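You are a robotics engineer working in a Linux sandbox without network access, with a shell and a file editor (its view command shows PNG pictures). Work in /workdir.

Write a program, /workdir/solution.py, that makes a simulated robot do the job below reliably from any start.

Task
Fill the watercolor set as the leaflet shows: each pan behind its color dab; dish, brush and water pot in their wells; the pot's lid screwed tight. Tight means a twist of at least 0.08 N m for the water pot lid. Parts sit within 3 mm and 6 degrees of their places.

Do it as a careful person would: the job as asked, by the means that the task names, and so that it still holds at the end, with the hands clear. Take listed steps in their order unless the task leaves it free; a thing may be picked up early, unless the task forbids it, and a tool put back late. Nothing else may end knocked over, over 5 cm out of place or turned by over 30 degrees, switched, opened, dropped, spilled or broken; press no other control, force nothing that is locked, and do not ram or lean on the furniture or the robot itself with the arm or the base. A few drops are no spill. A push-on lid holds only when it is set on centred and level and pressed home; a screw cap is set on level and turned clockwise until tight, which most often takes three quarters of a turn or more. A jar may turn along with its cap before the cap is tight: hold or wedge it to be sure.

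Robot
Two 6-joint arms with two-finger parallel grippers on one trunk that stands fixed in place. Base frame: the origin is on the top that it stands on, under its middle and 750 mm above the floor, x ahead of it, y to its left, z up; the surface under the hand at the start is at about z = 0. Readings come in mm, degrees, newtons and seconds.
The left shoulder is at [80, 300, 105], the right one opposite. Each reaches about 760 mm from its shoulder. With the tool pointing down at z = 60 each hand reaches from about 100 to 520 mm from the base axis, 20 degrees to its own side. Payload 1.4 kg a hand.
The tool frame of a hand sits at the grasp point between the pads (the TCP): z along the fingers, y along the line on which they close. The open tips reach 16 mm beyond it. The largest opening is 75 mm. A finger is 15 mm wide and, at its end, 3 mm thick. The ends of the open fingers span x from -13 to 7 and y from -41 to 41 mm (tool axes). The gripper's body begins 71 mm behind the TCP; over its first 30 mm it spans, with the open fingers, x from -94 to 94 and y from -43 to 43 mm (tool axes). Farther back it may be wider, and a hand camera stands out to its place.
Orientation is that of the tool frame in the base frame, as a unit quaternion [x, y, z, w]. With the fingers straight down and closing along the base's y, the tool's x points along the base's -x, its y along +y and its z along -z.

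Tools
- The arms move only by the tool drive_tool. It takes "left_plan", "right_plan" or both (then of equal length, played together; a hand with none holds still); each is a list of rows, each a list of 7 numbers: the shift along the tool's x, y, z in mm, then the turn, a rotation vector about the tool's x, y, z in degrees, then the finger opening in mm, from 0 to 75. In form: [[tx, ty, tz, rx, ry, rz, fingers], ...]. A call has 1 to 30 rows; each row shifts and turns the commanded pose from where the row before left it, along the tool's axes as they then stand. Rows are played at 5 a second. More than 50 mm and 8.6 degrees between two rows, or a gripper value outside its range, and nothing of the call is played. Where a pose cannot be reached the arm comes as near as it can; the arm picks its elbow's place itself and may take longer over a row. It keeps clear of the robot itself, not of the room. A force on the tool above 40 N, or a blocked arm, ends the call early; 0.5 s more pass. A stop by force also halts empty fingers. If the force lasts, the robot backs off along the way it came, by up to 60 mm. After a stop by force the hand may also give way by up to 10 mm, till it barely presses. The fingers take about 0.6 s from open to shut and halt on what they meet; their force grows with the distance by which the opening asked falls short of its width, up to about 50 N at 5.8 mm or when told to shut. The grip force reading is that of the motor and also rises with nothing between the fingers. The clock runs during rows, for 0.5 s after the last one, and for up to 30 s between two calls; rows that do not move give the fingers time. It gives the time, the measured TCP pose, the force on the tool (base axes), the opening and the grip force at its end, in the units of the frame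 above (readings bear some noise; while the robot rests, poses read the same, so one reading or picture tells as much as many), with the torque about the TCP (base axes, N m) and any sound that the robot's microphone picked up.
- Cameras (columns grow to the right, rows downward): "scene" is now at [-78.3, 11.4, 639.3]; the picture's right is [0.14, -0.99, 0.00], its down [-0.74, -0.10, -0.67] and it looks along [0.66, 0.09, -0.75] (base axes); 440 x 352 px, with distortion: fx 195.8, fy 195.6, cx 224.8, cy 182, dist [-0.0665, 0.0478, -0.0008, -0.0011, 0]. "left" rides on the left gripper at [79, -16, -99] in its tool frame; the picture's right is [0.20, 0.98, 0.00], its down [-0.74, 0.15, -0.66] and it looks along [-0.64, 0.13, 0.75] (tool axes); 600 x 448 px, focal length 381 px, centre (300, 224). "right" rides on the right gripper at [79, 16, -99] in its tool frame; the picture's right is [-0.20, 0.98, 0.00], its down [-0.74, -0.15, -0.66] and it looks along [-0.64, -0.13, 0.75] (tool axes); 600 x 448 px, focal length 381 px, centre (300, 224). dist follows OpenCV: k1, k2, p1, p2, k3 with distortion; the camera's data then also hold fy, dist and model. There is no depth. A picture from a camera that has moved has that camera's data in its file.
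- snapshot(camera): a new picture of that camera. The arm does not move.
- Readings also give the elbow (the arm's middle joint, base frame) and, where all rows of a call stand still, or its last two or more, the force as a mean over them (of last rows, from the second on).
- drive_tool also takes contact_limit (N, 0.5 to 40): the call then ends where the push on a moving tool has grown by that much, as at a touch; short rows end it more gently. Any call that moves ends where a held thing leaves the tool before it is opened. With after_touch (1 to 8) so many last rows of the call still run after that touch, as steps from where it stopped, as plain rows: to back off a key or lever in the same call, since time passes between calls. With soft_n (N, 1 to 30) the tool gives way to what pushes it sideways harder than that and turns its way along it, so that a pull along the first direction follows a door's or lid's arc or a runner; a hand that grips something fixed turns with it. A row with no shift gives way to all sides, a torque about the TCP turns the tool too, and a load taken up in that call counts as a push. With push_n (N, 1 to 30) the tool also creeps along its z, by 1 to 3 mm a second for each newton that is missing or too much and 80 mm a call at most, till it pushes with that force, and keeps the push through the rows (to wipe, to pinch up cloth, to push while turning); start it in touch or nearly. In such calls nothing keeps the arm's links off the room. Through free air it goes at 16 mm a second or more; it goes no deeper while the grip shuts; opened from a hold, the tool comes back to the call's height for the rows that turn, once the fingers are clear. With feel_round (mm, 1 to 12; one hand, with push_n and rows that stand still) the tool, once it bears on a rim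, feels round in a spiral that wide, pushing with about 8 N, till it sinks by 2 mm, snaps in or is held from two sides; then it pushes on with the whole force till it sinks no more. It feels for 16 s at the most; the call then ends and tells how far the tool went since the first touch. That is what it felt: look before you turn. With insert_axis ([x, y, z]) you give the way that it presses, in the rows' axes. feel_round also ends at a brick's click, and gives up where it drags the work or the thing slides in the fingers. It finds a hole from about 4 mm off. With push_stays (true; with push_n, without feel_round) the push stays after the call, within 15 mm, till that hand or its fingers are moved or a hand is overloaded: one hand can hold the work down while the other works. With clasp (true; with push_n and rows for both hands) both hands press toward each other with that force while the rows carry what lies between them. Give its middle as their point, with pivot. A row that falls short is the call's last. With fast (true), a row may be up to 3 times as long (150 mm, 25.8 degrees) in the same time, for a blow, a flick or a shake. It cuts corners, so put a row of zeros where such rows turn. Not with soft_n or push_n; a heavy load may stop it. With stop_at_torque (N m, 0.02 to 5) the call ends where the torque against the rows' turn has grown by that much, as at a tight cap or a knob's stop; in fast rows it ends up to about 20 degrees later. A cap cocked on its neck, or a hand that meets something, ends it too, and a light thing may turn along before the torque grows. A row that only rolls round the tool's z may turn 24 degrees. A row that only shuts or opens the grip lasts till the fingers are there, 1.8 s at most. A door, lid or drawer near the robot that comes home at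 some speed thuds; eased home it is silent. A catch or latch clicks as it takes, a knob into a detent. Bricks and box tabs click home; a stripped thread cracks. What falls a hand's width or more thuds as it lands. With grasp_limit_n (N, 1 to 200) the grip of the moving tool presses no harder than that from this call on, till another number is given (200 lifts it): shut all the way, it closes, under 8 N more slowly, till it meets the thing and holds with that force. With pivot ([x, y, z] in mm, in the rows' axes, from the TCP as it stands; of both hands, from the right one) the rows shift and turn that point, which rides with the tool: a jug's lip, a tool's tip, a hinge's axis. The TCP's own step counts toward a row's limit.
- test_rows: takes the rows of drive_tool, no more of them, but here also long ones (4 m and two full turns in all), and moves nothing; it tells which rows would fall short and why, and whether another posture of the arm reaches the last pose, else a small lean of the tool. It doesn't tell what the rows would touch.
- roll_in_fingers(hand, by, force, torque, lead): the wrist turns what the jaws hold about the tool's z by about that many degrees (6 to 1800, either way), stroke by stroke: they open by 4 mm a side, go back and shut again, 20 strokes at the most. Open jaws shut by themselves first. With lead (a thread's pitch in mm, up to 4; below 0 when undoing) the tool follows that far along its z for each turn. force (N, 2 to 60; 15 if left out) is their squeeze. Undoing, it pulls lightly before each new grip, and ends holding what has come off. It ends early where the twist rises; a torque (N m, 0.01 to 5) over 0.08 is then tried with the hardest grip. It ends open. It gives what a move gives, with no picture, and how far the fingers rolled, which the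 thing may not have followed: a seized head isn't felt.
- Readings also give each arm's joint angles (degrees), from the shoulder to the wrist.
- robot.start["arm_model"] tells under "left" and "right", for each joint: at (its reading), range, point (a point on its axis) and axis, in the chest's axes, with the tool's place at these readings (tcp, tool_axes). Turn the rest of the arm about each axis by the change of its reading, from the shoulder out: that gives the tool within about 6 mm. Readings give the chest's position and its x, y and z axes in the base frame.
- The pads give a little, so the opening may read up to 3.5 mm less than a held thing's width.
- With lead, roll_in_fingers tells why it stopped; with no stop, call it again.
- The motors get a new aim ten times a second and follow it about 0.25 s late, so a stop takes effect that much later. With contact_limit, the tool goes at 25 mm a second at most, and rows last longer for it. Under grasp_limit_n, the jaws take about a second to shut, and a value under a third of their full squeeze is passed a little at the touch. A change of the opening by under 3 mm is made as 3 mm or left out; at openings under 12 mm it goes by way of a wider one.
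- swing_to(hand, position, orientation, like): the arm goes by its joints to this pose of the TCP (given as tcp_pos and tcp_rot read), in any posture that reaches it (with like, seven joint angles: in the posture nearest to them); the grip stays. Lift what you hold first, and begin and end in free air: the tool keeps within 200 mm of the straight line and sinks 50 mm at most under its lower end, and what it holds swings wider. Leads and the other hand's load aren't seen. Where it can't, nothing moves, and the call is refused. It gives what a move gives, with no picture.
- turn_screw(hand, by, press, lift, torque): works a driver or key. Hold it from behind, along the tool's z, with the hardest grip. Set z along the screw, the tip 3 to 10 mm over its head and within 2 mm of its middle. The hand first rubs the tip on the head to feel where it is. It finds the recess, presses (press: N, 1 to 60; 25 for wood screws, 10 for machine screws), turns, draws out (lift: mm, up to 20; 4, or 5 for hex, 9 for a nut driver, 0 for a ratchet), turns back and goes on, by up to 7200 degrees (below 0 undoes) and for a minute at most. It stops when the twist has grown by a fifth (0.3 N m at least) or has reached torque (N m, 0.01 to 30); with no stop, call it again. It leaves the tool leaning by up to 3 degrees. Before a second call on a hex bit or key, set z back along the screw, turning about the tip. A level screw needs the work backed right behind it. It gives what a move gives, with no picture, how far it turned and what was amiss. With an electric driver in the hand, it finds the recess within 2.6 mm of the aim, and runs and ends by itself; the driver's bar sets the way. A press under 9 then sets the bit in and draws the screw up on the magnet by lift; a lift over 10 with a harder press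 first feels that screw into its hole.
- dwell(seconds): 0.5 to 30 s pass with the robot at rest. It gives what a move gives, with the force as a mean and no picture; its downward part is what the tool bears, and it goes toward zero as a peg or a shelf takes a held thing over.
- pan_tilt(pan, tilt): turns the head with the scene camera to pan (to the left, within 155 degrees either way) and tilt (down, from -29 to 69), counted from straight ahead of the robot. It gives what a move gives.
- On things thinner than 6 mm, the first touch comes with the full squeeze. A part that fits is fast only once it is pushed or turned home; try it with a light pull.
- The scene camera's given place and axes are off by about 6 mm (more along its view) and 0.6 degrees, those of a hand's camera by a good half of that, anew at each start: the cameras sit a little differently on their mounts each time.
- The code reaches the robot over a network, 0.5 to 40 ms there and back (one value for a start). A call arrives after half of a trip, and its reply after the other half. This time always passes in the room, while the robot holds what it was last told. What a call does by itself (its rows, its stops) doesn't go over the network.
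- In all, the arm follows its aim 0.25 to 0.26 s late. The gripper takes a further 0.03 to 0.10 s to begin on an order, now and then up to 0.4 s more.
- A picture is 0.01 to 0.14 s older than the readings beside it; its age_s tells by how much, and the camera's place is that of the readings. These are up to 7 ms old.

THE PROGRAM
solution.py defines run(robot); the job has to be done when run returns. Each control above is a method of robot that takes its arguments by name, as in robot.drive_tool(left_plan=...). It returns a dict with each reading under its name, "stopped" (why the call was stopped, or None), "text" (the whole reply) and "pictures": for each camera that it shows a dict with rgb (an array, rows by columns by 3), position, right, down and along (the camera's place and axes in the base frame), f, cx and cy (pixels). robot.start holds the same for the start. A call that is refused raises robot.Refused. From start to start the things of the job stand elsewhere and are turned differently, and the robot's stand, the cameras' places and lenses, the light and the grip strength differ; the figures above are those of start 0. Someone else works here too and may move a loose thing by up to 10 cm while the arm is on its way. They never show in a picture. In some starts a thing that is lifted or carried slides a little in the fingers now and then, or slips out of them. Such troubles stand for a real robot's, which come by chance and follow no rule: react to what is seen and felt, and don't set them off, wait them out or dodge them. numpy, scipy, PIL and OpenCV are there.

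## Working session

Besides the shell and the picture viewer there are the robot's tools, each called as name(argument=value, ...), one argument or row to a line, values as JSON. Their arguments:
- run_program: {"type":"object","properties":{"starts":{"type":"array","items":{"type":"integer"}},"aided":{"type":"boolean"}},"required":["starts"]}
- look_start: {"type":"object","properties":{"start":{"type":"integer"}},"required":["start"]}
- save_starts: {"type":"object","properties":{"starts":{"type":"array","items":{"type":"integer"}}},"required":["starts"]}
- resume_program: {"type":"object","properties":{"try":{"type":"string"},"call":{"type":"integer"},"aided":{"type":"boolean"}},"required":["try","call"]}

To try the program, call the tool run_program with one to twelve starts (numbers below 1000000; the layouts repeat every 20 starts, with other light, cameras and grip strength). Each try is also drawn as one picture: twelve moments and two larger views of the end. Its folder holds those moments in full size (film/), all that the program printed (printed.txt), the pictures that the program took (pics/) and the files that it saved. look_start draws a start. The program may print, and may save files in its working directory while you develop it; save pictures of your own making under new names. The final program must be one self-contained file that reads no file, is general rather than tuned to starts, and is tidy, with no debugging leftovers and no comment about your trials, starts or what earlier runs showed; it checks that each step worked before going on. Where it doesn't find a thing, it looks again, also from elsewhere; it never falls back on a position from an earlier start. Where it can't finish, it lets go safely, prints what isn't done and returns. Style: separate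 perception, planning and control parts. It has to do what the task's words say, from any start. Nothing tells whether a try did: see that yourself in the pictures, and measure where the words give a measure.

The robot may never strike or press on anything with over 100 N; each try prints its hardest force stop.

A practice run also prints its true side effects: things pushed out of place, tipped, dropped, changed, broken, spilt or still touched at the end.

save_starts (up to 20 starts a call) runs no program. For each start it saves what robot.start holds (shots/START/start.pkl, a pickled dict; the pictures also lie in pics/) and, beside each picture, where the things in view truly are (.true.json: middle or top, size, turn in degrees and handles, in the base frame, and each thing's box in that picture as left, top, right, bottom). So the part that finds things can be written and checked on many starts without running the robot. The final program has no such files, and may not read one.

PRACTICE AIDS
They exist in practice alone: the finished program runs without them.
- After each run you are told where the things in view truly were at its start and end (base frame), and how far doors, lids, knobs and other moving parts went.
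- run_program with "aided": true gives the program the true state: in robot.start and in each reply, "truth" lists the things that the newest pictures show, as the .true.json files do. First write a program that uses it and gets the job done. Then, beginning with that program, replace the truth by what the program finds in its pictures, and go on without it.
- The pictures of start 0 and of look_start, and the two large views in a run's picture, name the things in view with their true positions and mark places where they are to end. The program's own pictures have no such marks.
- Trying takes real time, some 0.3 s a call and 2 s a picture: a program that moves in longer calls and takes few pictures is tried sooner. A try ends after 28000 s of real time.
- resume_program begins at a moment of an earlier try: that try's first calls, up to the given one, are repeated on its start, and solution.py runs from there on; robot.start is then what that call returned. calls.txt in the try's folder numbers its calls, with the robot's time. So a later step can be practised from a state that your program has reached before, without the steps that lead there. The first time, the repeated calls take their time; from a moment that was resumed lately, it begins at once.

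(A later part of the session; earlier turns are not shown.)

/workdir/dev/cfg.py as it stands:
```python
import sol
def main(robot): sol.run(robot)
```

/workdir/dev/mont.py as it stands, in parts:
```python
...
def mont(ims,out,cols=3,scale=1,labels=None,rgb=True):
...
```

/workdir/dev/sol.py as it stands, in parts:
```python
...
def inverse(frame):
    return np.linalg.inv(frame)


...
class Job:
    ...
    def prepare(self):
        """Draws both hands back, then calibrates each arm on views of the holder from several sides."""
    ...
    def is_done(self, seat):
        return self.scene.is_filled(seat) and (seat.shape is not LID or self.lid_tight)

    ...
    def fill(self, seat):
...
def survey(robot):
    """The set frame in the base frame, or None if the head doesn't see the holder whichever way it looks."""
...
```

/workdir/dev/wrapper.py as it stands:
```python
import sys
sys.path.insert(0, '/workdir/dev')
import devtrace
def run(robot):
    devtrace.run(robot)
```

run_program(
  starts=[170,171,172,173,174,175,176,177,178,179],
)

```text
start 170: the program ran to its end; ended at 820 s after 415 calls; force stops 0; side effects: none; picture: runs/042_start170/film.png
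truly, at the start (base frame, mm): large watercolor pan middle [366.0, 451.0, 19.0], turned -47.0 degrees; large watercolor pan middle [300.0, -70.0, 19.0], turned -89.0 degrees; square water pot middle [246.0, -126.0, 33.0], turned 75.0 degrees; large watercolor pan middle [220.0, 310.0, 19.0], turned -99.0 degrees; large watercolor pan middle [380.0, 375.0, 19.0], turned -110.0 degrees; short wash brush middle [409.0, 120.0, 23.0], turned -90.0 degrees; large watercolor pan middle [220.0, -70.0, 19.0], turned -95.0 degrees; large watercolor pan middle [364.0, -70.0, 19.0], turned -138.0 degrees; large watercolor pan middle [300.0, 310.0, 19.0], turned -110.0 degrees; small mixing dish middle [187.0, -206.0, 20.0], turned 124.0 degrees; large watercolor pan middle [300.0, 375.0, 19.0], turned -102.0 degrees; large watercolor pan middle [380.0, 310.0, 19.0], turned -76.0 degrees; water pot lid middle [315.0, -287.0, 18.0], turned -77.0 degrees; watercolor set leaflet middle [575.0, 159.0, 133.0], turned -85.0 degrees; watercolor board middle [305.0, 120.0, 12.0], turned -90.0 degrees; wooden pan holder middle [285.0, 120.0, 21.0], turned -90.0 degrees
truly, at the end (base frame, mm): large watercolor pan middle [279.0, 145.0, 31.0], turned 90.0 degrees; large watercolor pan middle [331.0, 232.0, 31.0], turned -90.0 degrees; large watercolor pan middle [331.0, 174.0, 31.0], turned -90.0 degrees; square water pot middle [323.0, 22.0, 39.0], turned -179.0 degrees; large watercolor pan middle [331.0, 145.0, 31.0], turned 90.0 degrees; large watercolor pan middle [331.0, 116.0, 31.0], turned 90.0 degrees; short wash brush middle [233.0, 162.0, 29.0], turned -90.0 degrees; large watercolor pan middle [331.0, 87.0, 31.0], turned -90.0 degrees; large watercolor pan middle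 [279.0, 232.0, 31.0], turned -90.0 degrees; large watercolor pan middle [279.0, 116.0, 31.0], turned 90.0 degrees; large watercolor pan middle [279.0, 203.0, 31.0], turned 90.0 degrees; large watercolor pan middle [279.0, 174.0, 31.0], turned -90.0 degrees; small mixing dish middle [254.0, 26.0, 33.0], turned -176.0 degrees; large watercolor pan middle [279.0, 87.0, 31.0], turned 90.0 degrees; large watercolor pan middle [331.0, 203.0, 31.0], turned 90.0 degrees; water pot lid middle [323.0, 22.0, 57.0], turned -90.0 degrees
The set is filled and the lid is tight.

start 171: the program ran to its end; ended at 787 s after 408 calls; force stops 0; side effects: none; picture: runs/042_start171/film.png
truly, at the start (base frame, mm): large watercolor pan middle [380.0, 440.0, 19.0], turned -68.0 degrees; large watercolor pan middle [300.0, -70.0, 19.0], turned -89.0 degrees; square water pot middle [371.0, -135.0, 33.0], turned -172.0 degrees; large watercolor pan middle [220.0, 310.0, 19.0], turned -99.0 degrees; large watercolor pan middle [380.0, 375.0, 19.0], turned -110.0 degrees; short wash brush middle [409.0, 120.0, 23.0], turned -90.0 degrees; large watercolor pan middle [223.0, -52.0, 19.0], turned 69.0 degrees; large watercolor pan middle [220.0, 375.0, 19.0], turned -94.0 degrees; large watercolor pan middle [380.0, -70.0, 19.0], turned -110.0 degrees; large watercolor pan middle [300.0, 310.0, 19.0], turned -110.0 degrees; small mixing dish middle [161.0, -194.0, 16.0], turned -150.0 degrees; large watercolor pan middle [282.0, 389.0, 19.0], turned 19.0 degrees; large watercolor pan middle [380.0, 310.0, 19.0], turned -76.0 degrees; water pot lid middle [333.0, -281.0, 18.0], turned -31.0 degrees; watercolor board middle [305.0, 120.0, 12.0], turned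 -90.0 degrees; wooden pan holder middle [285.0, 120.0, 21.0], turned -90.0 degrees
truly, at the end (base frame, mm): large watercolor pan middle [278.0, 145.0, 31.0], turned 90.0 degrees; large watercolor pan middle [331.0, 232.0, 31.0], turned -90.0 degrees; large watercolor pan middle [331.0, 174.0, 31.0], turned -89.0 degrees; square water pot middle [323.0, 22.0, 39.0], turned 91.0 degrees; large watercolor pan middle [331.0, 145.0, 31.0], turned 90.0 degrees; large watercolor pan middle [330.0, 116.0, 31.0], turned 90.0 degrees; short wash brush middle [233.0, 160.0, 29.0], turned -90.0 degrees; large watercolor pan middle [331.0, 87.0, 31.0], turned 90.0 degrees; large watercolor pan middle [279.0, 232.0, 31.0], turned -90.0 degrees; large watercolor pan middle [279.0, 116.0, 31.0], turned 90.0 degrees; large watercolor pan middle [278.0, 203.0, 31.0], turned 90.0 degrees; large watercolor pan middle [278.0, 173.0, 31.0], turned -90.0 degrees; small mixing dish middle [255.0, 25.0, 33.0], turned -17.0 degrees; large watercolor pan middle [279.0, 87.0, 31.0], turned -90.0 degrees; large watercolor pan middle [330.0, 202.0, 31.0], turned 90.0 degrees; water pot lid middle [323.0, 22.0, 57.0], turned -47.0 degrees
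The set is filled and the lid is tight.

start 172: the program ran to its end; ended at 802 s after 431 calls; force stops 0; side effects: none; picture: runs/042_start172/film.png
truly, at the start (base frame, mm): large watercolor pan middle [330.0, 540.0, 19.0], turned -68.0 degrees; large watercolor pan middle [250.0, 540.0, 19.0], turned -77.0 degrees; large watercolor pan middle [250.0, 30.0, 19.0], turned -89.0 degrees; square water pot middle [316.0, -103.0, 33.0], turned 155.0 degrees; large watercolor pan middle [170.0, 410.0, 19.0], turned -99.0 degrees; large watercolor pan middle [314.0, 470.0, 19.0], turned -22.0 degrees; short wash brush middle [359.0, 220.0, 23.0], turned -90.0 degrees; large watercolor pan middle [170.0, 30.0, 19.0], turned -95.0 degrees; large watercolor pan middle [170.0, 475.0, 19.0], turned -94.0 degrees; large watercolor pan middle [170.0, 540.0, 19.0], turned -83.0 degrees; large watercolor pan middle [330.0, 30.0, 19.0], turned -110.0 degrees; large watercolor pan middle [250.0, 410.0, 19.0], turned -110.0 degrees; small mixing dish middle [209.0, -89.0, 20.0], turned 120.0 degrees; large watercolor pan middle [250.0, 475.0, 19.0], turned -102.0 degrees; large watercolor pan middle [326.0, 390.0, 19.0], turned 66.0 degrees; water pot lid middle [260.0, -166.0, 18.0], turned 52.0 degrees
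truly, at the end (base frame, mm): large watercolor pan middle [229.0, 245.0, 31.0], turned 90.0 degrees; large watercolor pan middle [281.0, 332.0, 31.0], turned -90.0 degrees; large watercolor pan middle [281.0, 274.0, 31.0], turned -90.0 degrees; square water pot middle [273.0, 122.0, 39.0], turned -179.0 degrees; large watercolor pan middle [281.0, 245.0, 31.0], turned 90.0 degrees; large watercolor pan middle [281.0, 216.0, 31.0], turned -90.0 degrees; short wash brush middle [183.0, 261.0, 29.0], turned -90.0 degrees; large watercolor pan middle [281.0, 187.0, 31.0], turned -90.0 degrees; large watercolor pan middle [229.0, 332.0, 31.0], turned -90.0 degrees; large watercolor pan middle [228.0, 216.0, 31.0], turned 90.0 degrees; large watercolor pan middle [229.0, 303.0, 31.0], turned -90.0 degrees; large watercolor pan middle [229.0, 274.0, 31.0], turned 90.0 degrees; small mixing dish middle [204.0, 126.0, 33.0], turned 91.0 degrees; large watercolor pan middle [228.0, 187.0, 31.0], turned 90.0 degrees; large watercolor pan middle [281.0, 303.0, 31.0], turned -90.0 degrees; water pot lid middle [273.0, 122.0, 57.0], turned -66.0 degrees
water pot: the water pot has slipped out of the fingers
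water pot: the water pot has slipped out of the fingers
The set is filled and the lid is tight.

start 173: the program ran to its end; ended at 819 s after 404 calls; force stops 0; side effects: none; picture: runs/042_start173/film.png
truly, at the start (base frame, mm): large watercolor pan middle [380.0, 240.0, 19.0], turned -68.0 degrees; large watercolor pan middle [300.0, 240.0, 19.0], turned -77.0 degrees; large watercolor pan middle [300.0, -270.0, 19.0], turned -89.0 degrees; square water pot middle [256.0, -350.0, 33.0], turned 29.0 degrees; large watercolor pan middle [220.0, 110.0, 19.0], turned -99.0 degrees; large watercolor pan middle [370.0, 187.0, 19.0], turned 23.0 degrees; short wash brush middle [409.0, -80.0, 23.0], turned -90.0 degrees; large watercolor pan middle [233.0, -255.0, 19.0], turned -15.0 degrees; large watercolor pan middle [220.0, 175.0, 19.0], turned -94.0 degrees; large watercolor pan middle [220.0, 240.0, 19.0], turned -83.0 degrees; large watercolor pan middle [380.0, -270.0, 19.0], turned -110.0 degrees; large watercolor pan middle [300.0, 110.0, 19.0], turned -110.0 degrees; small mixing dish middle [220.0, -480.0, 20.0], turned 80.0 degrees; large watercolor pan middle [300.0, 175.0, 19.0], turned -102.0 degrees; large watercolor pan middle [380.0, 110.0, 19.0], turned -76.0 degrees; napkin middle [562.0, 327.0, 18.0], its own corners [[598.0, 361.0, 1.0], [642.0, 278.0, 1.0], [567.0, 400.0, 1.0], [527.0, 420.0, 1.0]], 22% lying open
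truly, at the end (base frame, mm): large watercolor pan middle [279.0, -55.0, 31.0], turned -90.0 degrees; large watercolor pan middle [331.0, 32.0, 31.0], turned -90.0 degrees; large watercolor pan middle [331.0, -26.0, 31.0], turned 90.0 degrees; square water pot middle [323.0, -178.0, 39.0], turned 1.0 degrees; large watercolor pan middle [331.0, -55.0, 31.0], turned -90.0 degrees; large watercolor pan middle [331.0, -84.0, 31.0], turned -90.0 degrees; short wash brush middle [233.0, -41.0, 29.0], turned -90.0 degrees; large watercolor pan middle [331.0, -113.0, 31.0], turned 90.0 degrees; large watercolor pan middle [279.0, 32.0, 31.0], turned -90.0 degrees; large watercolor pan middle [279.0, -84.0, 31.0], turned -90.0 degrees; large watercolor pan middle [279.0, 3.0, 31.0], turned -90.0 degrees; large watercolor pan middle [279.0, -26.0, 31.0], turned 90.0 degrees; small mixing dish middle [254.0, -174.0, 33.0], turned 79.0 degrees; large watercolor pan middle [279.0, -113.0, 31.0], turned 90.0 degrees; large watercolor pan middle [331.0, 3.0, 31.0], turned -90.0 degrees; water pot lid middle [323.0, -178.0, 57.0], turned 135.0 degrees
The set is filled and the lid is tight.

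start 174: the program ran to its end; ended at 1012 s after 501 calls; force stops 0; side effects: none; picture: runs/042_start174/film.png
truly, at the start (base frame, mm): large watercolor pan middle [380.0, 490.0, 19.0], turned -68.0 degrees; large watercolor pan middle [300.0, -20.0, 19.0], turned -89.0 degrees; square water pot middle [123.0, -76.0, 18.0], turned -32.0 degrees; large watercolor pan middle [220.0, 360.0, 19.0], turned -99.0 degrees; large watercolor pan middle [380.0, 425.0, 19.0], turned -110.0 degrees; short wash brush middle [409.0, 170.0, 23.0], turned -90.0 degrees; large watercolor pan middle [225.0, -29.0, 19.0], turned 113.0 degrees; large watercolor pan middle [220.0, 490.0, 19.0], turned -83.0 degrees; large watercolor pan middle [380.0, -20.0, 19.0], turned -110.0 degrees; large watercolor pan middle [300.0, 360.0, 19.0], turned -110.0 degrees; small mixing dish middle [229.0, -243.0, 20.0], turned -177.0 degrees; large watercolor pan middle [380.0, 360.0, 19.0], turned -76.0 degrees; water pot lid middle [362.0, -188.0, 18.0], turned 175.0 degrees; watercolor board middle [305.0, 170.0, 12.0], turned -90.0 degrees; wooden pan holder middle [285.0, 170.0, 21.0], turned -90.0 degrees; watercolor set leaflet middle [561.0, 71.0, 133.0], turned -92.0 degrees
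truly, at the end (base frame, mm): large watercolor pan middle [278.0, 195.0, 31.0], turned 90.0 degrees; large watercolor pan middle [331.0, 282.0, 31.0], turned -90.0 degrees; large watercolor pan middle [330.0, 224.0, 31.0], turned -90.0 degrees; square water pot middle [323.0, 72.0, 39.0], turned 91.0 degrees; large watercolor pan middle [330.0, 195.0, 31.0], turned 90.0 degrees; large watercolor pan middle [330.0, 166.0, 31.0], turned 90.0 degrees; short wash brush middle [233.0, 211.0, 29.0], turned -90.0 degrees; large watercolor pan middle [330.0, 136.0, 31.0], turned 90.0 degrees; large watercolor pan middle [279.0, 282.0, 31.0], turned -90.0 degrees; large watercolor pan middle [278.0, 166.0, 31.0], turned 90.0 degrees; large watercolor pan middle [278.0, 252.0, 31.0], turned 90.0 degrees; large watercolor pan middle [278.0, 223.0, 31.0], turned 90.0 degrees; small mixing dish middle [254.0, 75.0, 33.0], turned 90.0 degrees; large watercolor pan middle [279.0, 137.0, 31.0], turned 90.0 degrees; large watercolor pan middle [331.0, 253.0, 31.0], turned 90.0 degrees; water pot lid middle [323.0, 72.0, 57.0], turned 53.0 degrees
water pot: the water pot is not as it was seen before
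water pot: the water pot cannot be made out from there
water pot: the water pot is not as it was seen before
water pot: the water pot is not as it was seen before
water pot: the water pot is not as it was seen before
water pot: the water pot is not as it was seen before
water pot: the water pot has slipped out of the fingers
The set is filled and the lid is tight.

start 175: the program ran to its end; ended at 765 s after 379 calls; force stops 0; side effects: none; picture: runs/042_start175/film.png
truly, at the start (base frame, mm): large watercolor pan middle [364.0, 338.0, 19.0], turned -162.0 degrees; large watercolor pan middle [300.0, 340.0, 19.0], turned -77.0 degrees; large watercolor pan middle [300.0, -170.0, 19.0], turned -89.0 degrees; square water pot middle [378.0, -245.0, 33.0], turned -160.0 degrees; large watercolor pan middle [220.0, 210.0, 19.0], turned -99.0 degrees; large watercolor pan middle [380.0, 275.0, 19.0], turned -110.0 degrees; short wash brush middle [409.0, 20.0, 23.0], turned -90.0 degrees; large watercolor pan middle [239.0, -165.0, 19.0], turned -132.0 degrees; large watercolor pan middle [220.0, 275.0, 19.0], turned -94.0 degrees; large watercolor pan middle [220.0, 340.0, 19.0], turned -83.0 degrees; large watercolor pan middle [380.0, -170.0, 19.0], turned -110.0 degrees; large watercolor pan middle [319.0, 203.0, 19.0], turned 124.0 degrees; small mixing dish middle [212.0, -373.0, 20.0], turned 116.0 degrees; large watercolor pan middle [312.0, 293.0, 19.0], turned -33.0 degrees; large watercolor pan middle [380.0, 210.0, 19.0], turned -76.0 degrees; water pot lid middle [289.0, -237.0, 18.0], turned -158.0 degrees
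truly, at the end (base frame, mm): large watercolor pan middle [279.0, 45.0, 31.0], turned 90.0 degrees; large watercolor pan middle [331.0, 132.0, 31.0], turned -90.0 degrees; large watercolor pan middle [331.0, 74.0, 31.0], turned -90.0 degrees; square water pot middle [323.0, -78.0, 39.0], turned -89.0 degrees; large watercolor pan middle [331.0, 45.0, 31.0], turned -90.0 degrees; large watercolor pan middle [331.0, 16.0, 31.0], turned -90.0 degrees; short wash brush middle [233.0, 61.0, 29.0], turned -90.0 degrees; large watercolor pan middle [331.0, -13.0, 31.0], turned -90.0 degrees; large watercolor pan middle [279.0, 132.0, 31.0], turned -90.0 degrees; large watercolor pan middle [279.0, 16.0, 31.0], turned 90.0 degrees; large watercolor pan middle [279.0, 103.0, 31.0], turned -90.0 degrees; large watercolor pan middle [279.0, 74.0, 31.0], turned 90.0 degrees; small mixing dish middle [255.0, -74.0, 33.0], turned 103.0 degrees; large watercolor pan middle [278.0, -13.0, 31.0], turned -90.0 degrees; large watercolor pan middle [331.0, 103.0, 31.0], turned -90.0 degrees; water pot lid middle [323.0, -78.0, 57.0], turned -55.0 degrees
The set is filled and the lid is tight.

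start 176: the program ran to its end; ended at 712 s after 385 calls; force stops 0; side effects: none; picture: runs/042_start176/film.png
truly, at the start (base frame, mm): large watercolor pan middle [380.0, 440.0, 19.0], turned -68.0 degrees; large watercolor pan middle [313.0, -76.0, 19.0], turned 73.0 degrees; square water pot middle [312.0, -274.0, 33.0], turned 83.0 degrees; large watercolor pan middle [220.0, 310.0, 19.0], turned -99.0 degrees; large watercolor pan middle [375.0, 390.0, 19.0], turned 29.0 degrees; short wash brush middle [409.0, 120.0, 23.0], turned -90.0 degrees; large watercolor pan middle [220.0, -70.0, 19.0], turned -95.0 degrees; large watercolor pan middle [220.0, 375.0, 19.0], turned -94.0 degrees; large watercolor pan middle [380.0, -70.0, 19.0], turned -110.0 degrees; large watercolor pan middle [300.0, 310.0, 19.0], turned -110.0 degrees; small mixing dish middle [276.0, -191.0, 20.0], turned 96.0 degrees; large watercolor pan middle [300.0, 375.0, 19.0], turned -102.0 degrees; large watercolor pan middle [390.0, 324.0, 19.0], turned -46.0 degrees; water pot lid middle [257.0, -310.0, 18.0], turned 90.0 degrees; watercolor board middle [305.0, 120.0, 12.0], turned -90.0 degrees; wooden pan holder middle [285.0, 120.0, 21.0], turned -90.0 degrees
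truly, at the end (base frame, mm): large watercolor pan middle [279.0, 145.0, 31.0], turned 90.0 degrees; large watercolor pan middle [331.0, 232.0, 31.0], turned 90.0 degrees; large watercolor pan middle [331.0, 174.0, 31.0], turned 90.0 degrees; square water pot middle [323.0, 22.0, 39.0], turned 91.0 degrees; large watercolor pan middle [331.0, 145.0, 31.0], turned 89.0 degrees; large watercolor pan middle [331.0, 116.0, 31.0], turned -90.0 degrees; short wash brush middle [233.0, 160.0, 29.0], turned -90.0 degrees; large watercolor pan middle [330.0, 87.0, 31.0], turned -90.0 degrees; large watercolor pan middle [278.0, 232.0, 31.0], turned -90.0 degrees; large watercolor pan middle [279.0, 116.0, 31.0], turned 90.0 degrees; large watercolor pan middle [279.0, 203.0, 31.0], turned 90.0 degrees; large watercolor pan middle [279.0, 174.0, 31.0], turned -90.0 degrees; small mixing dish middle [254.0, 26.0, 33.0], turned 96.0 degrees; large watercolor pan middle [279.0, 87.0, 31.0], turned 90.0 degrees; large watercolor pan middle [331.0, 203.0, 31.0], turned -90.0 degrees; water pot lid middle [323.0, 22.0, 57.0], turned 78.0 degrees
The set is filled and the lid is tight.

start 177: the program ran to its end; ended at 754 s after 414 calls; force stops 0; side effects: none; picture: runs/042_start177/film.png
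truly, at the start (base frame, mm): large watercolor pan middle [380.0, 440.0, 19.0], turned -68.0 degrees; large watercolor pan middle [300.0, -70.0, 19.0], turned -89.0 degrees; square water pot middle [291.0, -200.0, 33.0], turned -147.0 degrees; large watercolor pan middle [220.0, 310.0, 19.0], turned -99.0 degrees; large watercolor pan middle [387.0, 358.0, 19.0], turned 134.0 degrees; short wash brush middle [409.0, 120.0, 23.0], turned -90.0 degrees; large watercolor pan middle [220.0, -70.0, 19.0], turned -95.0 degrees; large watercolor pan middle [380.0, -70.0, 19.0], turned -110.0 degrees; large watercolor pan middle [300.0, 310.0, 19.0], turned -110.0 degrees; small mixing dish middle [201.0, -196.0, 20.0], turned 75.0 degrees; large watercolor pan middle [308.0, 358.0, 19.0], turned -132.0 degrees; large watercolor pan middle [397.0, 291.0, 19.0], turned -11.0 degrees; water pot lid middle [311.0, -311.0, 18.0], turned -23.0 degrees; watercolor set leaflet middle [572.0, 184.0, 133.0], turned -95.0 degrees; watercolor board middle [305.0, 120.0, 12.0], turned -90.0 degrees; wooden pan holder middle [285.0, 120.0, 21.0], turned -90.0 degrees
truly, at the end (base frame, mm): large watercolor pan middle [279.0, 145.0, 31.0], turned 90.0 degrees; large watercolor pan middle [331.0, 232.0, 31.0], turned -90.0 degrees; large watercolor pan middle [331.0, 174.0, 31.0], turned -90.0 degrees; square water pot middle [323.0, 22.0, 39.0], turned -179.0 degrees; large watercolor pan middle [331.0, 144.0, 31.0], turned 90.0 degrees; large watercolor pan middle [331.0, 116.0, 31.0], turned 90.0 degrees; short wash brush middle [233.0, 161.0, 29.0], turned -90.0 degrees; large watercolor pan middle [330.0, 87.0, 31.0], turned -90.0 degrees; large watercolor pan middle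 [279.0, 232.0, 31.0], turned -90.0 degrees; large watercolor pan middle [279.0, 116.0, 31.0], turned 90.0 degrees; large watercolor pan middle [279.0, 203.0, 31.0], turned 90.0 degrees; large watercolor pan middle [279.0, 174.0, 31.0], turned -90.0 degrees; small mixing dish middle [254.0, 26.0, 33.0], turned 77.0 degrees; large watercolor pan middle [279.0, 87.0, 31.0], turned 90.0 degrees; large watercolor pan middle [331.0, 203.0, 31.0], turned -90.0 degrees; water pot lid middle [323.0, 22.0, 57.0], turned -36.0 degrees
The set is filled and the lid is tight.

start 178: the program ran to its end; ended at 789 s after 405 calls; force stops 0; side effects: none; picture: runs/042_start178/film.png
truly, at the start (base frame, mm): large watercolor pan middle [380.0, 440.0, 19.0], turned -68.0 degrees; large watercolor pan middle [300.0, -70.0, 19.0], turned -89.0 degrees; square water pot middle [356.0, -252.0, 33.0], turned 104.0 degrees; large watercolor pan middle [220.0, 310.0, 19.0], turned -99.0 degrees; large watercolor pan middle [383.0, 394.0, 19.0], turned -111.0 degrees; short wash brush middle [409.0, 120.0, 23.0], turned -90.0 degrees; large watercolor pan middle [215.0, -89.0, 19.0], turned -84.0 degrees; large watercolor pan middle [220.0, 375.0, 19.0], turned -94.0 degrees; large watercolor pan middle [380.0, -85.0, 19.0], turned 177.0 degrees; large watercolor pan middle [300.0, 310.0, 19.0], turned -110.0 degrees; small mixing dish middle [247.0, -293.0, 20.0], turned -129.0 degrees; large watercolor pan middle [313.0, 383.0, 19.0], turned 103.0 degrees; large watercolor pan middle [380.0, 310.0, 19.0], turned -76.0 degrees; water pot lid middle [292.0, -152.0, 18.0], turned 27.0 degrees; watercolor board middle [305.0, 120.0, 12.0], turned -90.0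 degrees; watercolor set leaflet middle [578.0, 140.0, 133.0], turned -85.0 degrees
truly, at the end (base frame, mm): large watercolor pan middle [279.0, 145.0, 31.0], turned 90.0 degrees; large watercolor pan middle [332.0, 232.0, 31.0], turned -90.0 degrees; large watercolor pan middle [331.0, 174.0, 31.0], turned -90.0 degrees; square water pot middle [323.0, 22.0, 39.0], turned -179.0 degrees; large watercolor pan middle [331.0, 145.0, 31.0], turned 90.0 degrees; large watercolor pan middle [331.0, 116.0, 31.0], turned 90.0 degrees; short wash brush middle [233.0, 161.0, 29.0], turned -90.0 degrees; large watercolor pan middle [331.0, 87.0, 31.0], turned -90.0 degrees; large watercolor pan middle [279.0, 232.0, 31.0], turned -90.0 degrees; large watercolor pan middle [279.0, 116.0, 31.0], turned 90.0 degrees; large watercolor pan middle [279.0, 203.0, 31.0], turned 90.0 degrees; large watercolor pan middle [279.0, 174.0, 31.0], turned 90.0 degrees; small mixing dish middle [255.0, 26.0, 33.0], turned 36.0 degrees; large watercolor pan middle [279.0, 87.0, 31.0], turned -90.0 degrees; large watercolor pan middle [331.0, 202.0, 31.0], turned 90.0 degrees; water pot lid middle [323.0, 22.0, 57.0], turned 11.0 degrees
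The set is filled and the lid is tight.

start 179: the program ran to its end; ended at 809 s after 413 calls; force stops 0; side effects: none; picture: runs/042_start179/film.png
truly, at the start (base frame, mm): large watercolor pan middle [300.0, -20.0, 19.0], turned -89.0 degrees; square water pot middle [321.0, -86.0, 33.0], turned 13.0 degrees; large watercolor pan middle [220.0, 360.0, 19.0], turned -99.0 degrees; large watercolor pan middle [380.0, 425.0, 19.0], turned -110.0 degrees; short wash brush middle [409.0, 170.0, 23.0], turned -90.0 degrees; large watercolor pan middle [204.0, -9.0, 19.0], turned -122.0 degrees; large watercolor pan middle [220.0, 490.0, 19.0], turned -83.0 degrees; large watercolor pan middle [380.0, -20.0, 19.0], turned -110.0 degrees; large watercolor pan middle [300.0, 360.0, 19.0], turned -110.0 degrees; small mixing dish middle [183.0, -133.0, 20.0], turned 28.0 degrees; large watercolor pan middle [380.0, 360.0, 19.0], turned -76.0 degrees; water pot lid middle [317.0, -234.0, 18.0], turned -24.0 degrees; watercolor board middle [305.0, 170.0, 12.0], turned -90.0 degrees; wooden pan holder middle [285.0, 170.0, 21.0], turned -90.0 degrees; watercolor set leaflet middle [570.0, 159.0, 133.0], turned -92.0 degrees; napkin middle [562.0, 577.0, 18.0], its own corners [[598.0, 611.0, 1.0], [642.0, 528.0, 1.0], [567.0, 650.0, 1.0], [527.0, 670.0, 1.0]], 22% lying open
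truly, at the end (base frame, mm): large watercolor pan middle [279.0, 195.0, 31.0], turned -90.0 degrees; large watercolor pan middle [331.0, 282.0, 31.0], turned -90.0 degrees; large watercolor pan middle [331.0, 224.0, 31.0], turned -90.0 degrees; square water pot middle [323.0, 71.0, 39.0], turned 91.0 degrees; large watercolor pan middle [331.0, 195.0, 31.0], turned 90.0 degrees; large watercolor pan middle [331.0, 166.0, 31.0], turned 90.0 degrees; short wash brush middle [233.0, 209.0, 29.0], turned -90.0 degrees; large watercolor pan middle [331.0, 137.0, 31.0], turned -90.0 degrees; large watercolor pan middle [279.0, 282.0, 31.0], turned -90.0 degrees; large watercolor pan middle [279.0, 166.0, 31.0], turned 90.0 degrees; large watercolor pan middle [279.0, 253.0, 31.0], turned 90.0 degrees; large watercolor pan middle [279.0, 223.0, 31.0], turned 90.0 degrees; small mixing dish middle [255.0, 76.0, 33.0], turned -2.0 degrees; large watercolor pan middle [279.0, 137.0, 31.0], turned 90.0 degrees; large watercolor pan middle [331.0, 253.0, 31.0], turned 90.0 degrees; water pot lid middle [323.0, 71.0, 57.0], turned -60.0 degrees
pan 1 of the back row: the pan has slipped out of the fingers
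The set is filled and the lid is tight.
```

View /workdir/runs/042_start174/film.png

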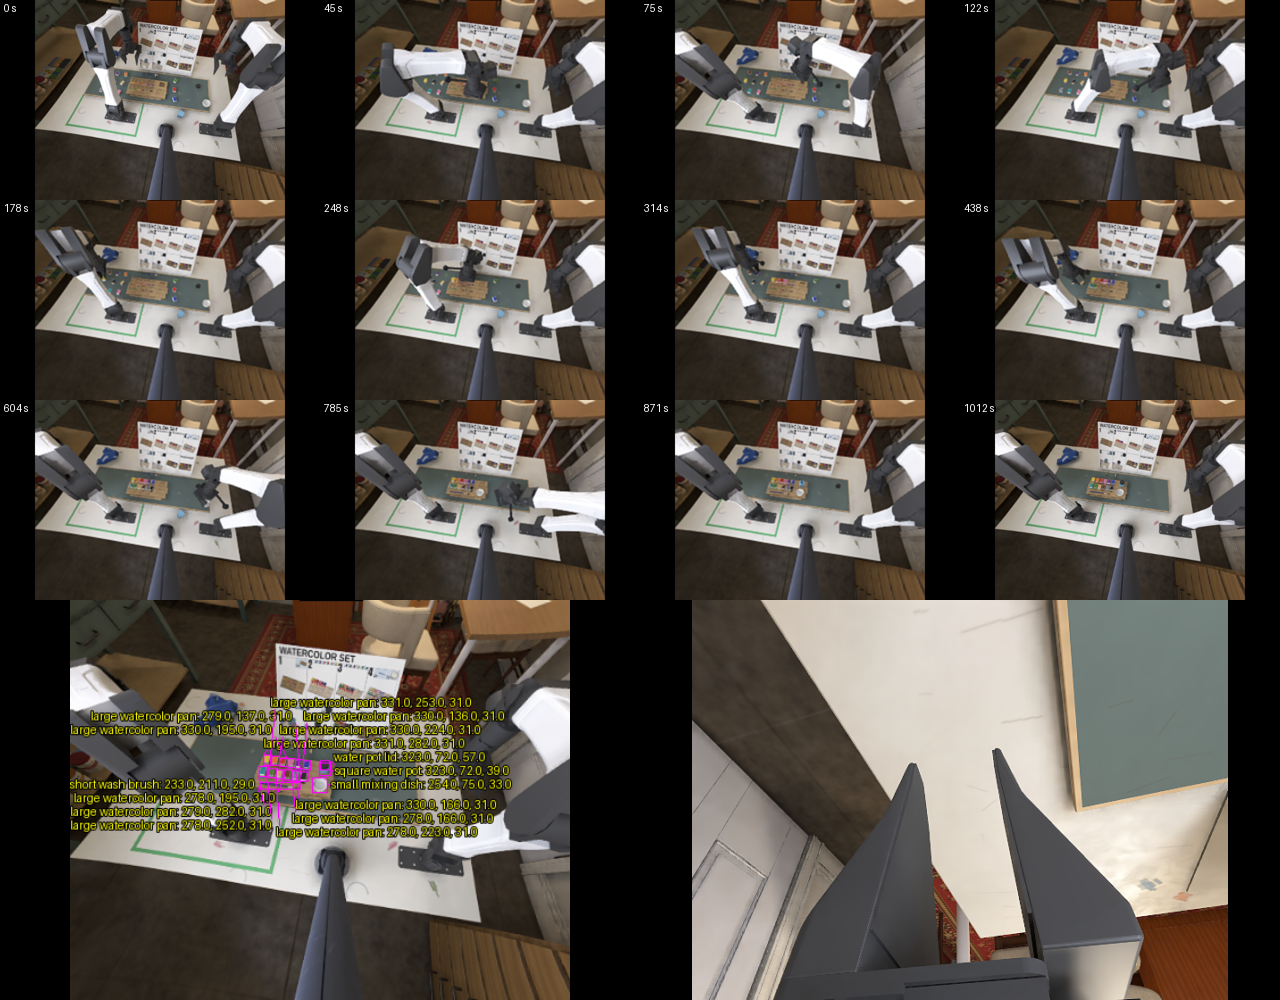

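```bash
cd /workdir; ls runs/042_start174; ls runs/042_start174/film; ls runs/042_start174/pics | grep png | wc -l; ls runs/042_start174/pics | grep png | sort -n | tail -45 | tr '\n' ' '; cat dev/mont.py
```

```text
calls.txt
film
film.png
pics
printed.txt
solution.py
00_0s.png
01_45s.png
02_75s.png
03_122s.png
04_178s.png
05_248s.png
06_314s.png
07_438s.png
08_604s.png
09_785s.png
10_871s.png
11_1012s.png
123
330_left.png 335_left.png 339_left.png 343_right.png 350_right.png 355_right.png 359_right.png 362_left.png 371_left.png 379_left.png 381_left.png 389_left.png 398_left.png 402_right.png 406_left.png 408_left.png 410_left.png 414_right.png 418_left.png 421_right.png 424_left.png 427_right.png 435_right.png 445_right.png 449_left.png 459_left.png 461_left.png 463_left.png 469_left.png 472_left.png 476_left.png 480_right.png 488_right.png 497_right.png 501_left.png 507_left.png 512_left.png 515_left.png 517_left.png 519_left.png 523_left.png 525_left.png 549_left.png 551_left.png 553_left.png import sys,cv2,numpy as np
def mont(ims,out,cols=3,scale=1,labels=None,rgb=True):
    o=[]
    for i,im in enumerate(ims):
        im=cv2.resize(np.ascontiguousarray(im),None,fx=scale,fy=scale,interpolation=cv2.INTER_CUBIC if scale>1 else cv2.INTER_AREA)
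        if im.ndim==2: im=np.dstack([im]*3)
        cv2.putText(im,str(labels[i] if labels else i),(4,18),0,0.6,(255,255,0),2); o.append(im)
    H=max(i.shape[0] for i in o);W=max(i.shape[1] for i in o)
    o=[np.pad(i,((0,H-i.shape[0]),(0,W-i.shape[1]),(0,0))) for i in o]
    while len(o)%cols: o.append(np.zeros_like(o[0]))
    m=np.vstack([np.hstack(o[i:i+cols]) for i in range(0,len(o),cols)])
    cv2.imwrite(out,m[:,:,::-1] if rgb else m)
```

```bash
cd /workdir/dev; python3 - <<'E'
from mont import *
import glob,os
fs=sorted(glob.glob('/workdir/runs/042_start174/pics/*.png'),key=lambda f:int(os.path.basename(f).split('_')[0]))
fs=[f for f in fs if 398<=int(os.path.basename(f).split('_')[0])<=501]
mont([cv2.imread(f)[:,:,::-1] for f in fs],'/workdir/v/pot174.png',5,0.62,[os.path.basename(f)[:-4] for f in fs])
E
```

```text
(no output)
```

View /workdir/v/pot174.png

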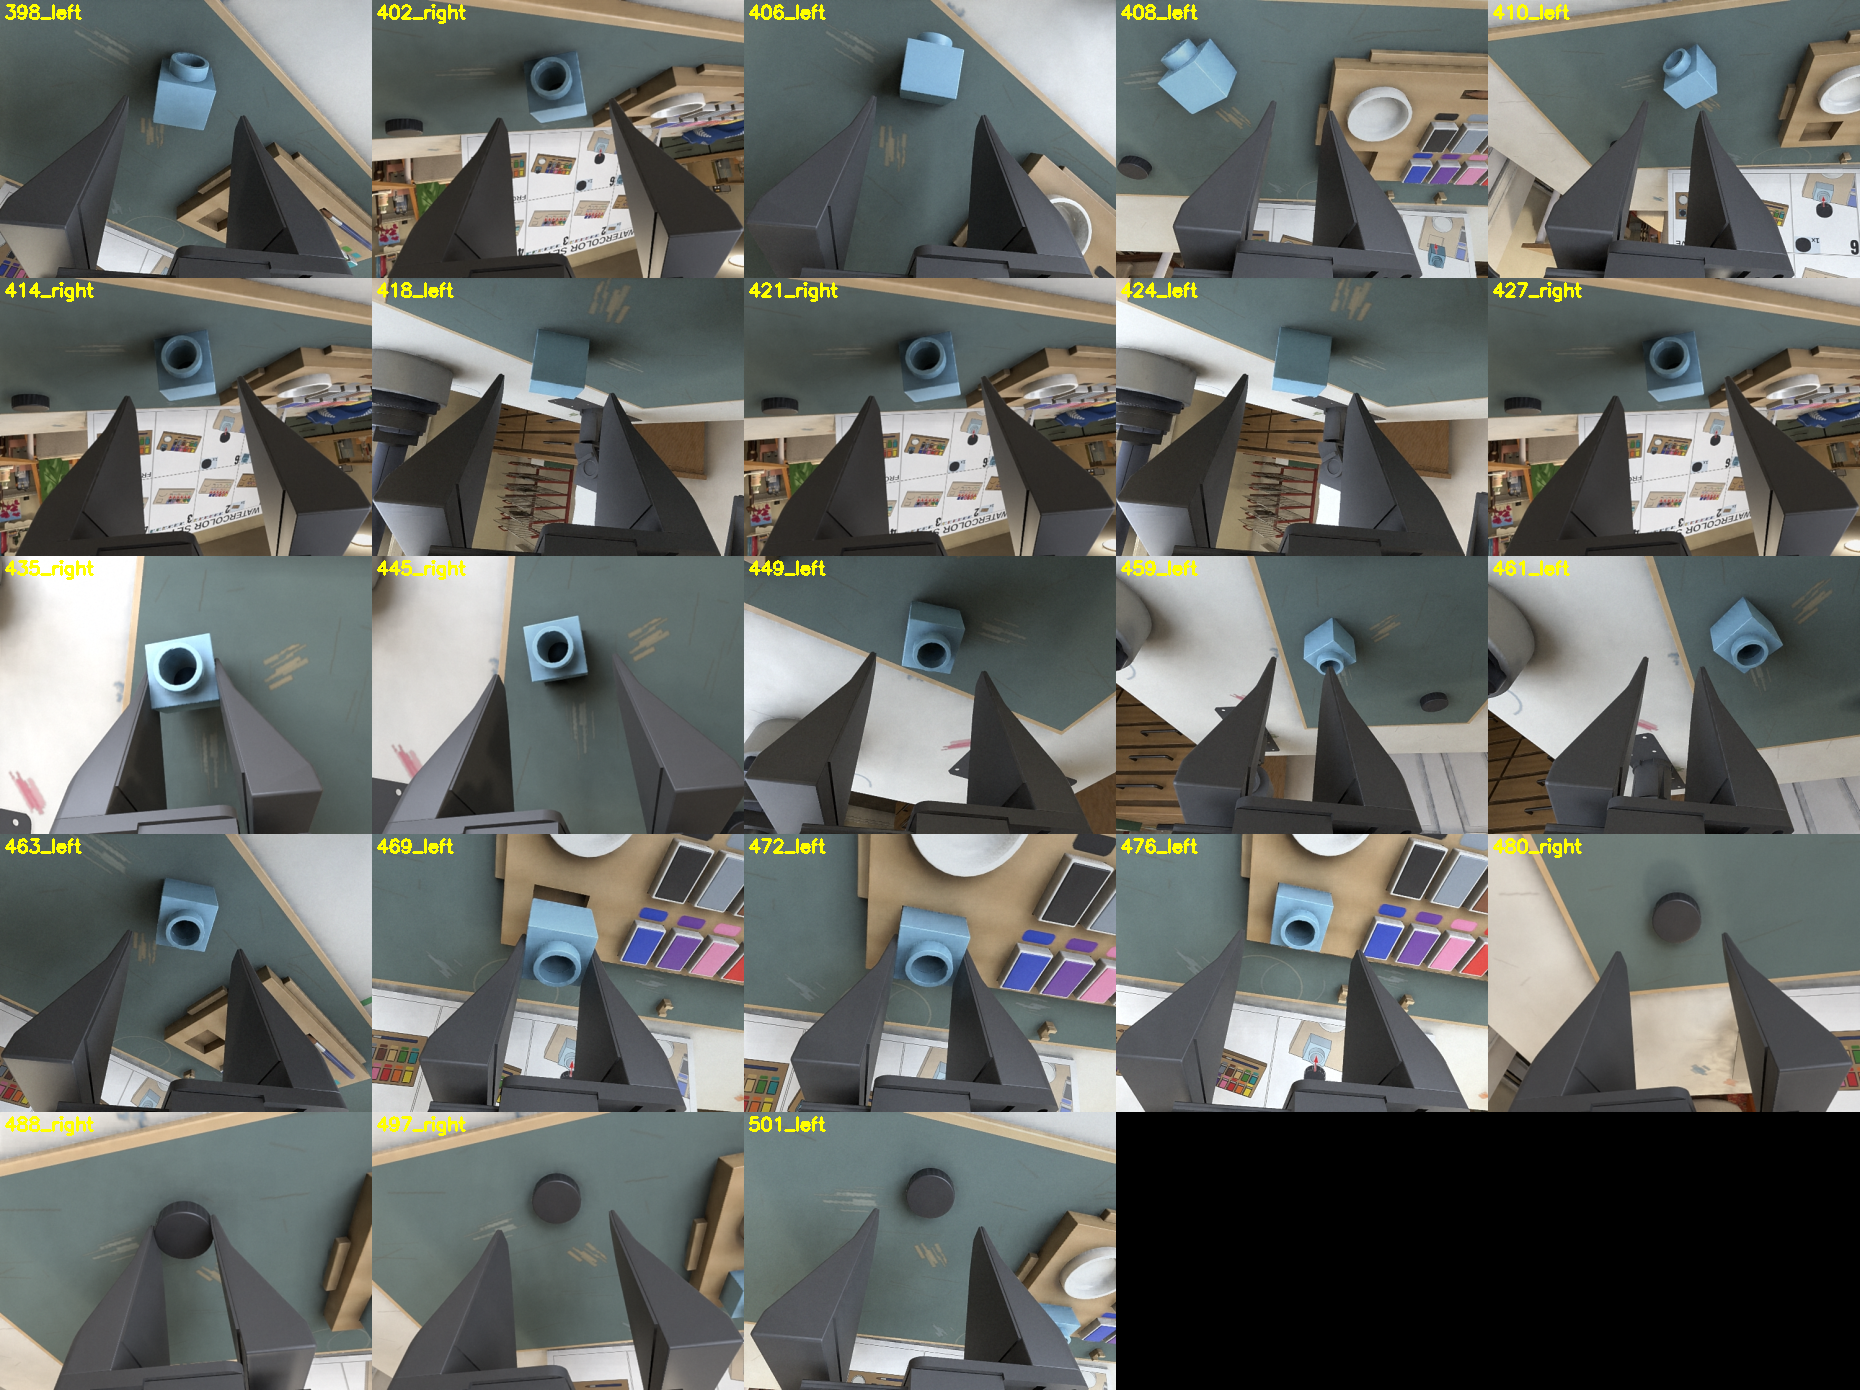

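```bash
cd /workdir; cat > dev/cfg_pot.py <<'E'
# practice only: the pot and the lid alone
import sol
from sol import *
def main(robot):
    job=Job(robot,inverse(survey(robot))); job.prepare()
    for seat in job.scene.seats[-2:-1]:
        job.fill(seat)
        print('done' if job.is_done(seat) else 'FAILED',seat.name)
E
cp dev/cfg_pot.py dev/cfg.py; cp dev/wrapper.py solution.py
```

```text
(no output)
```

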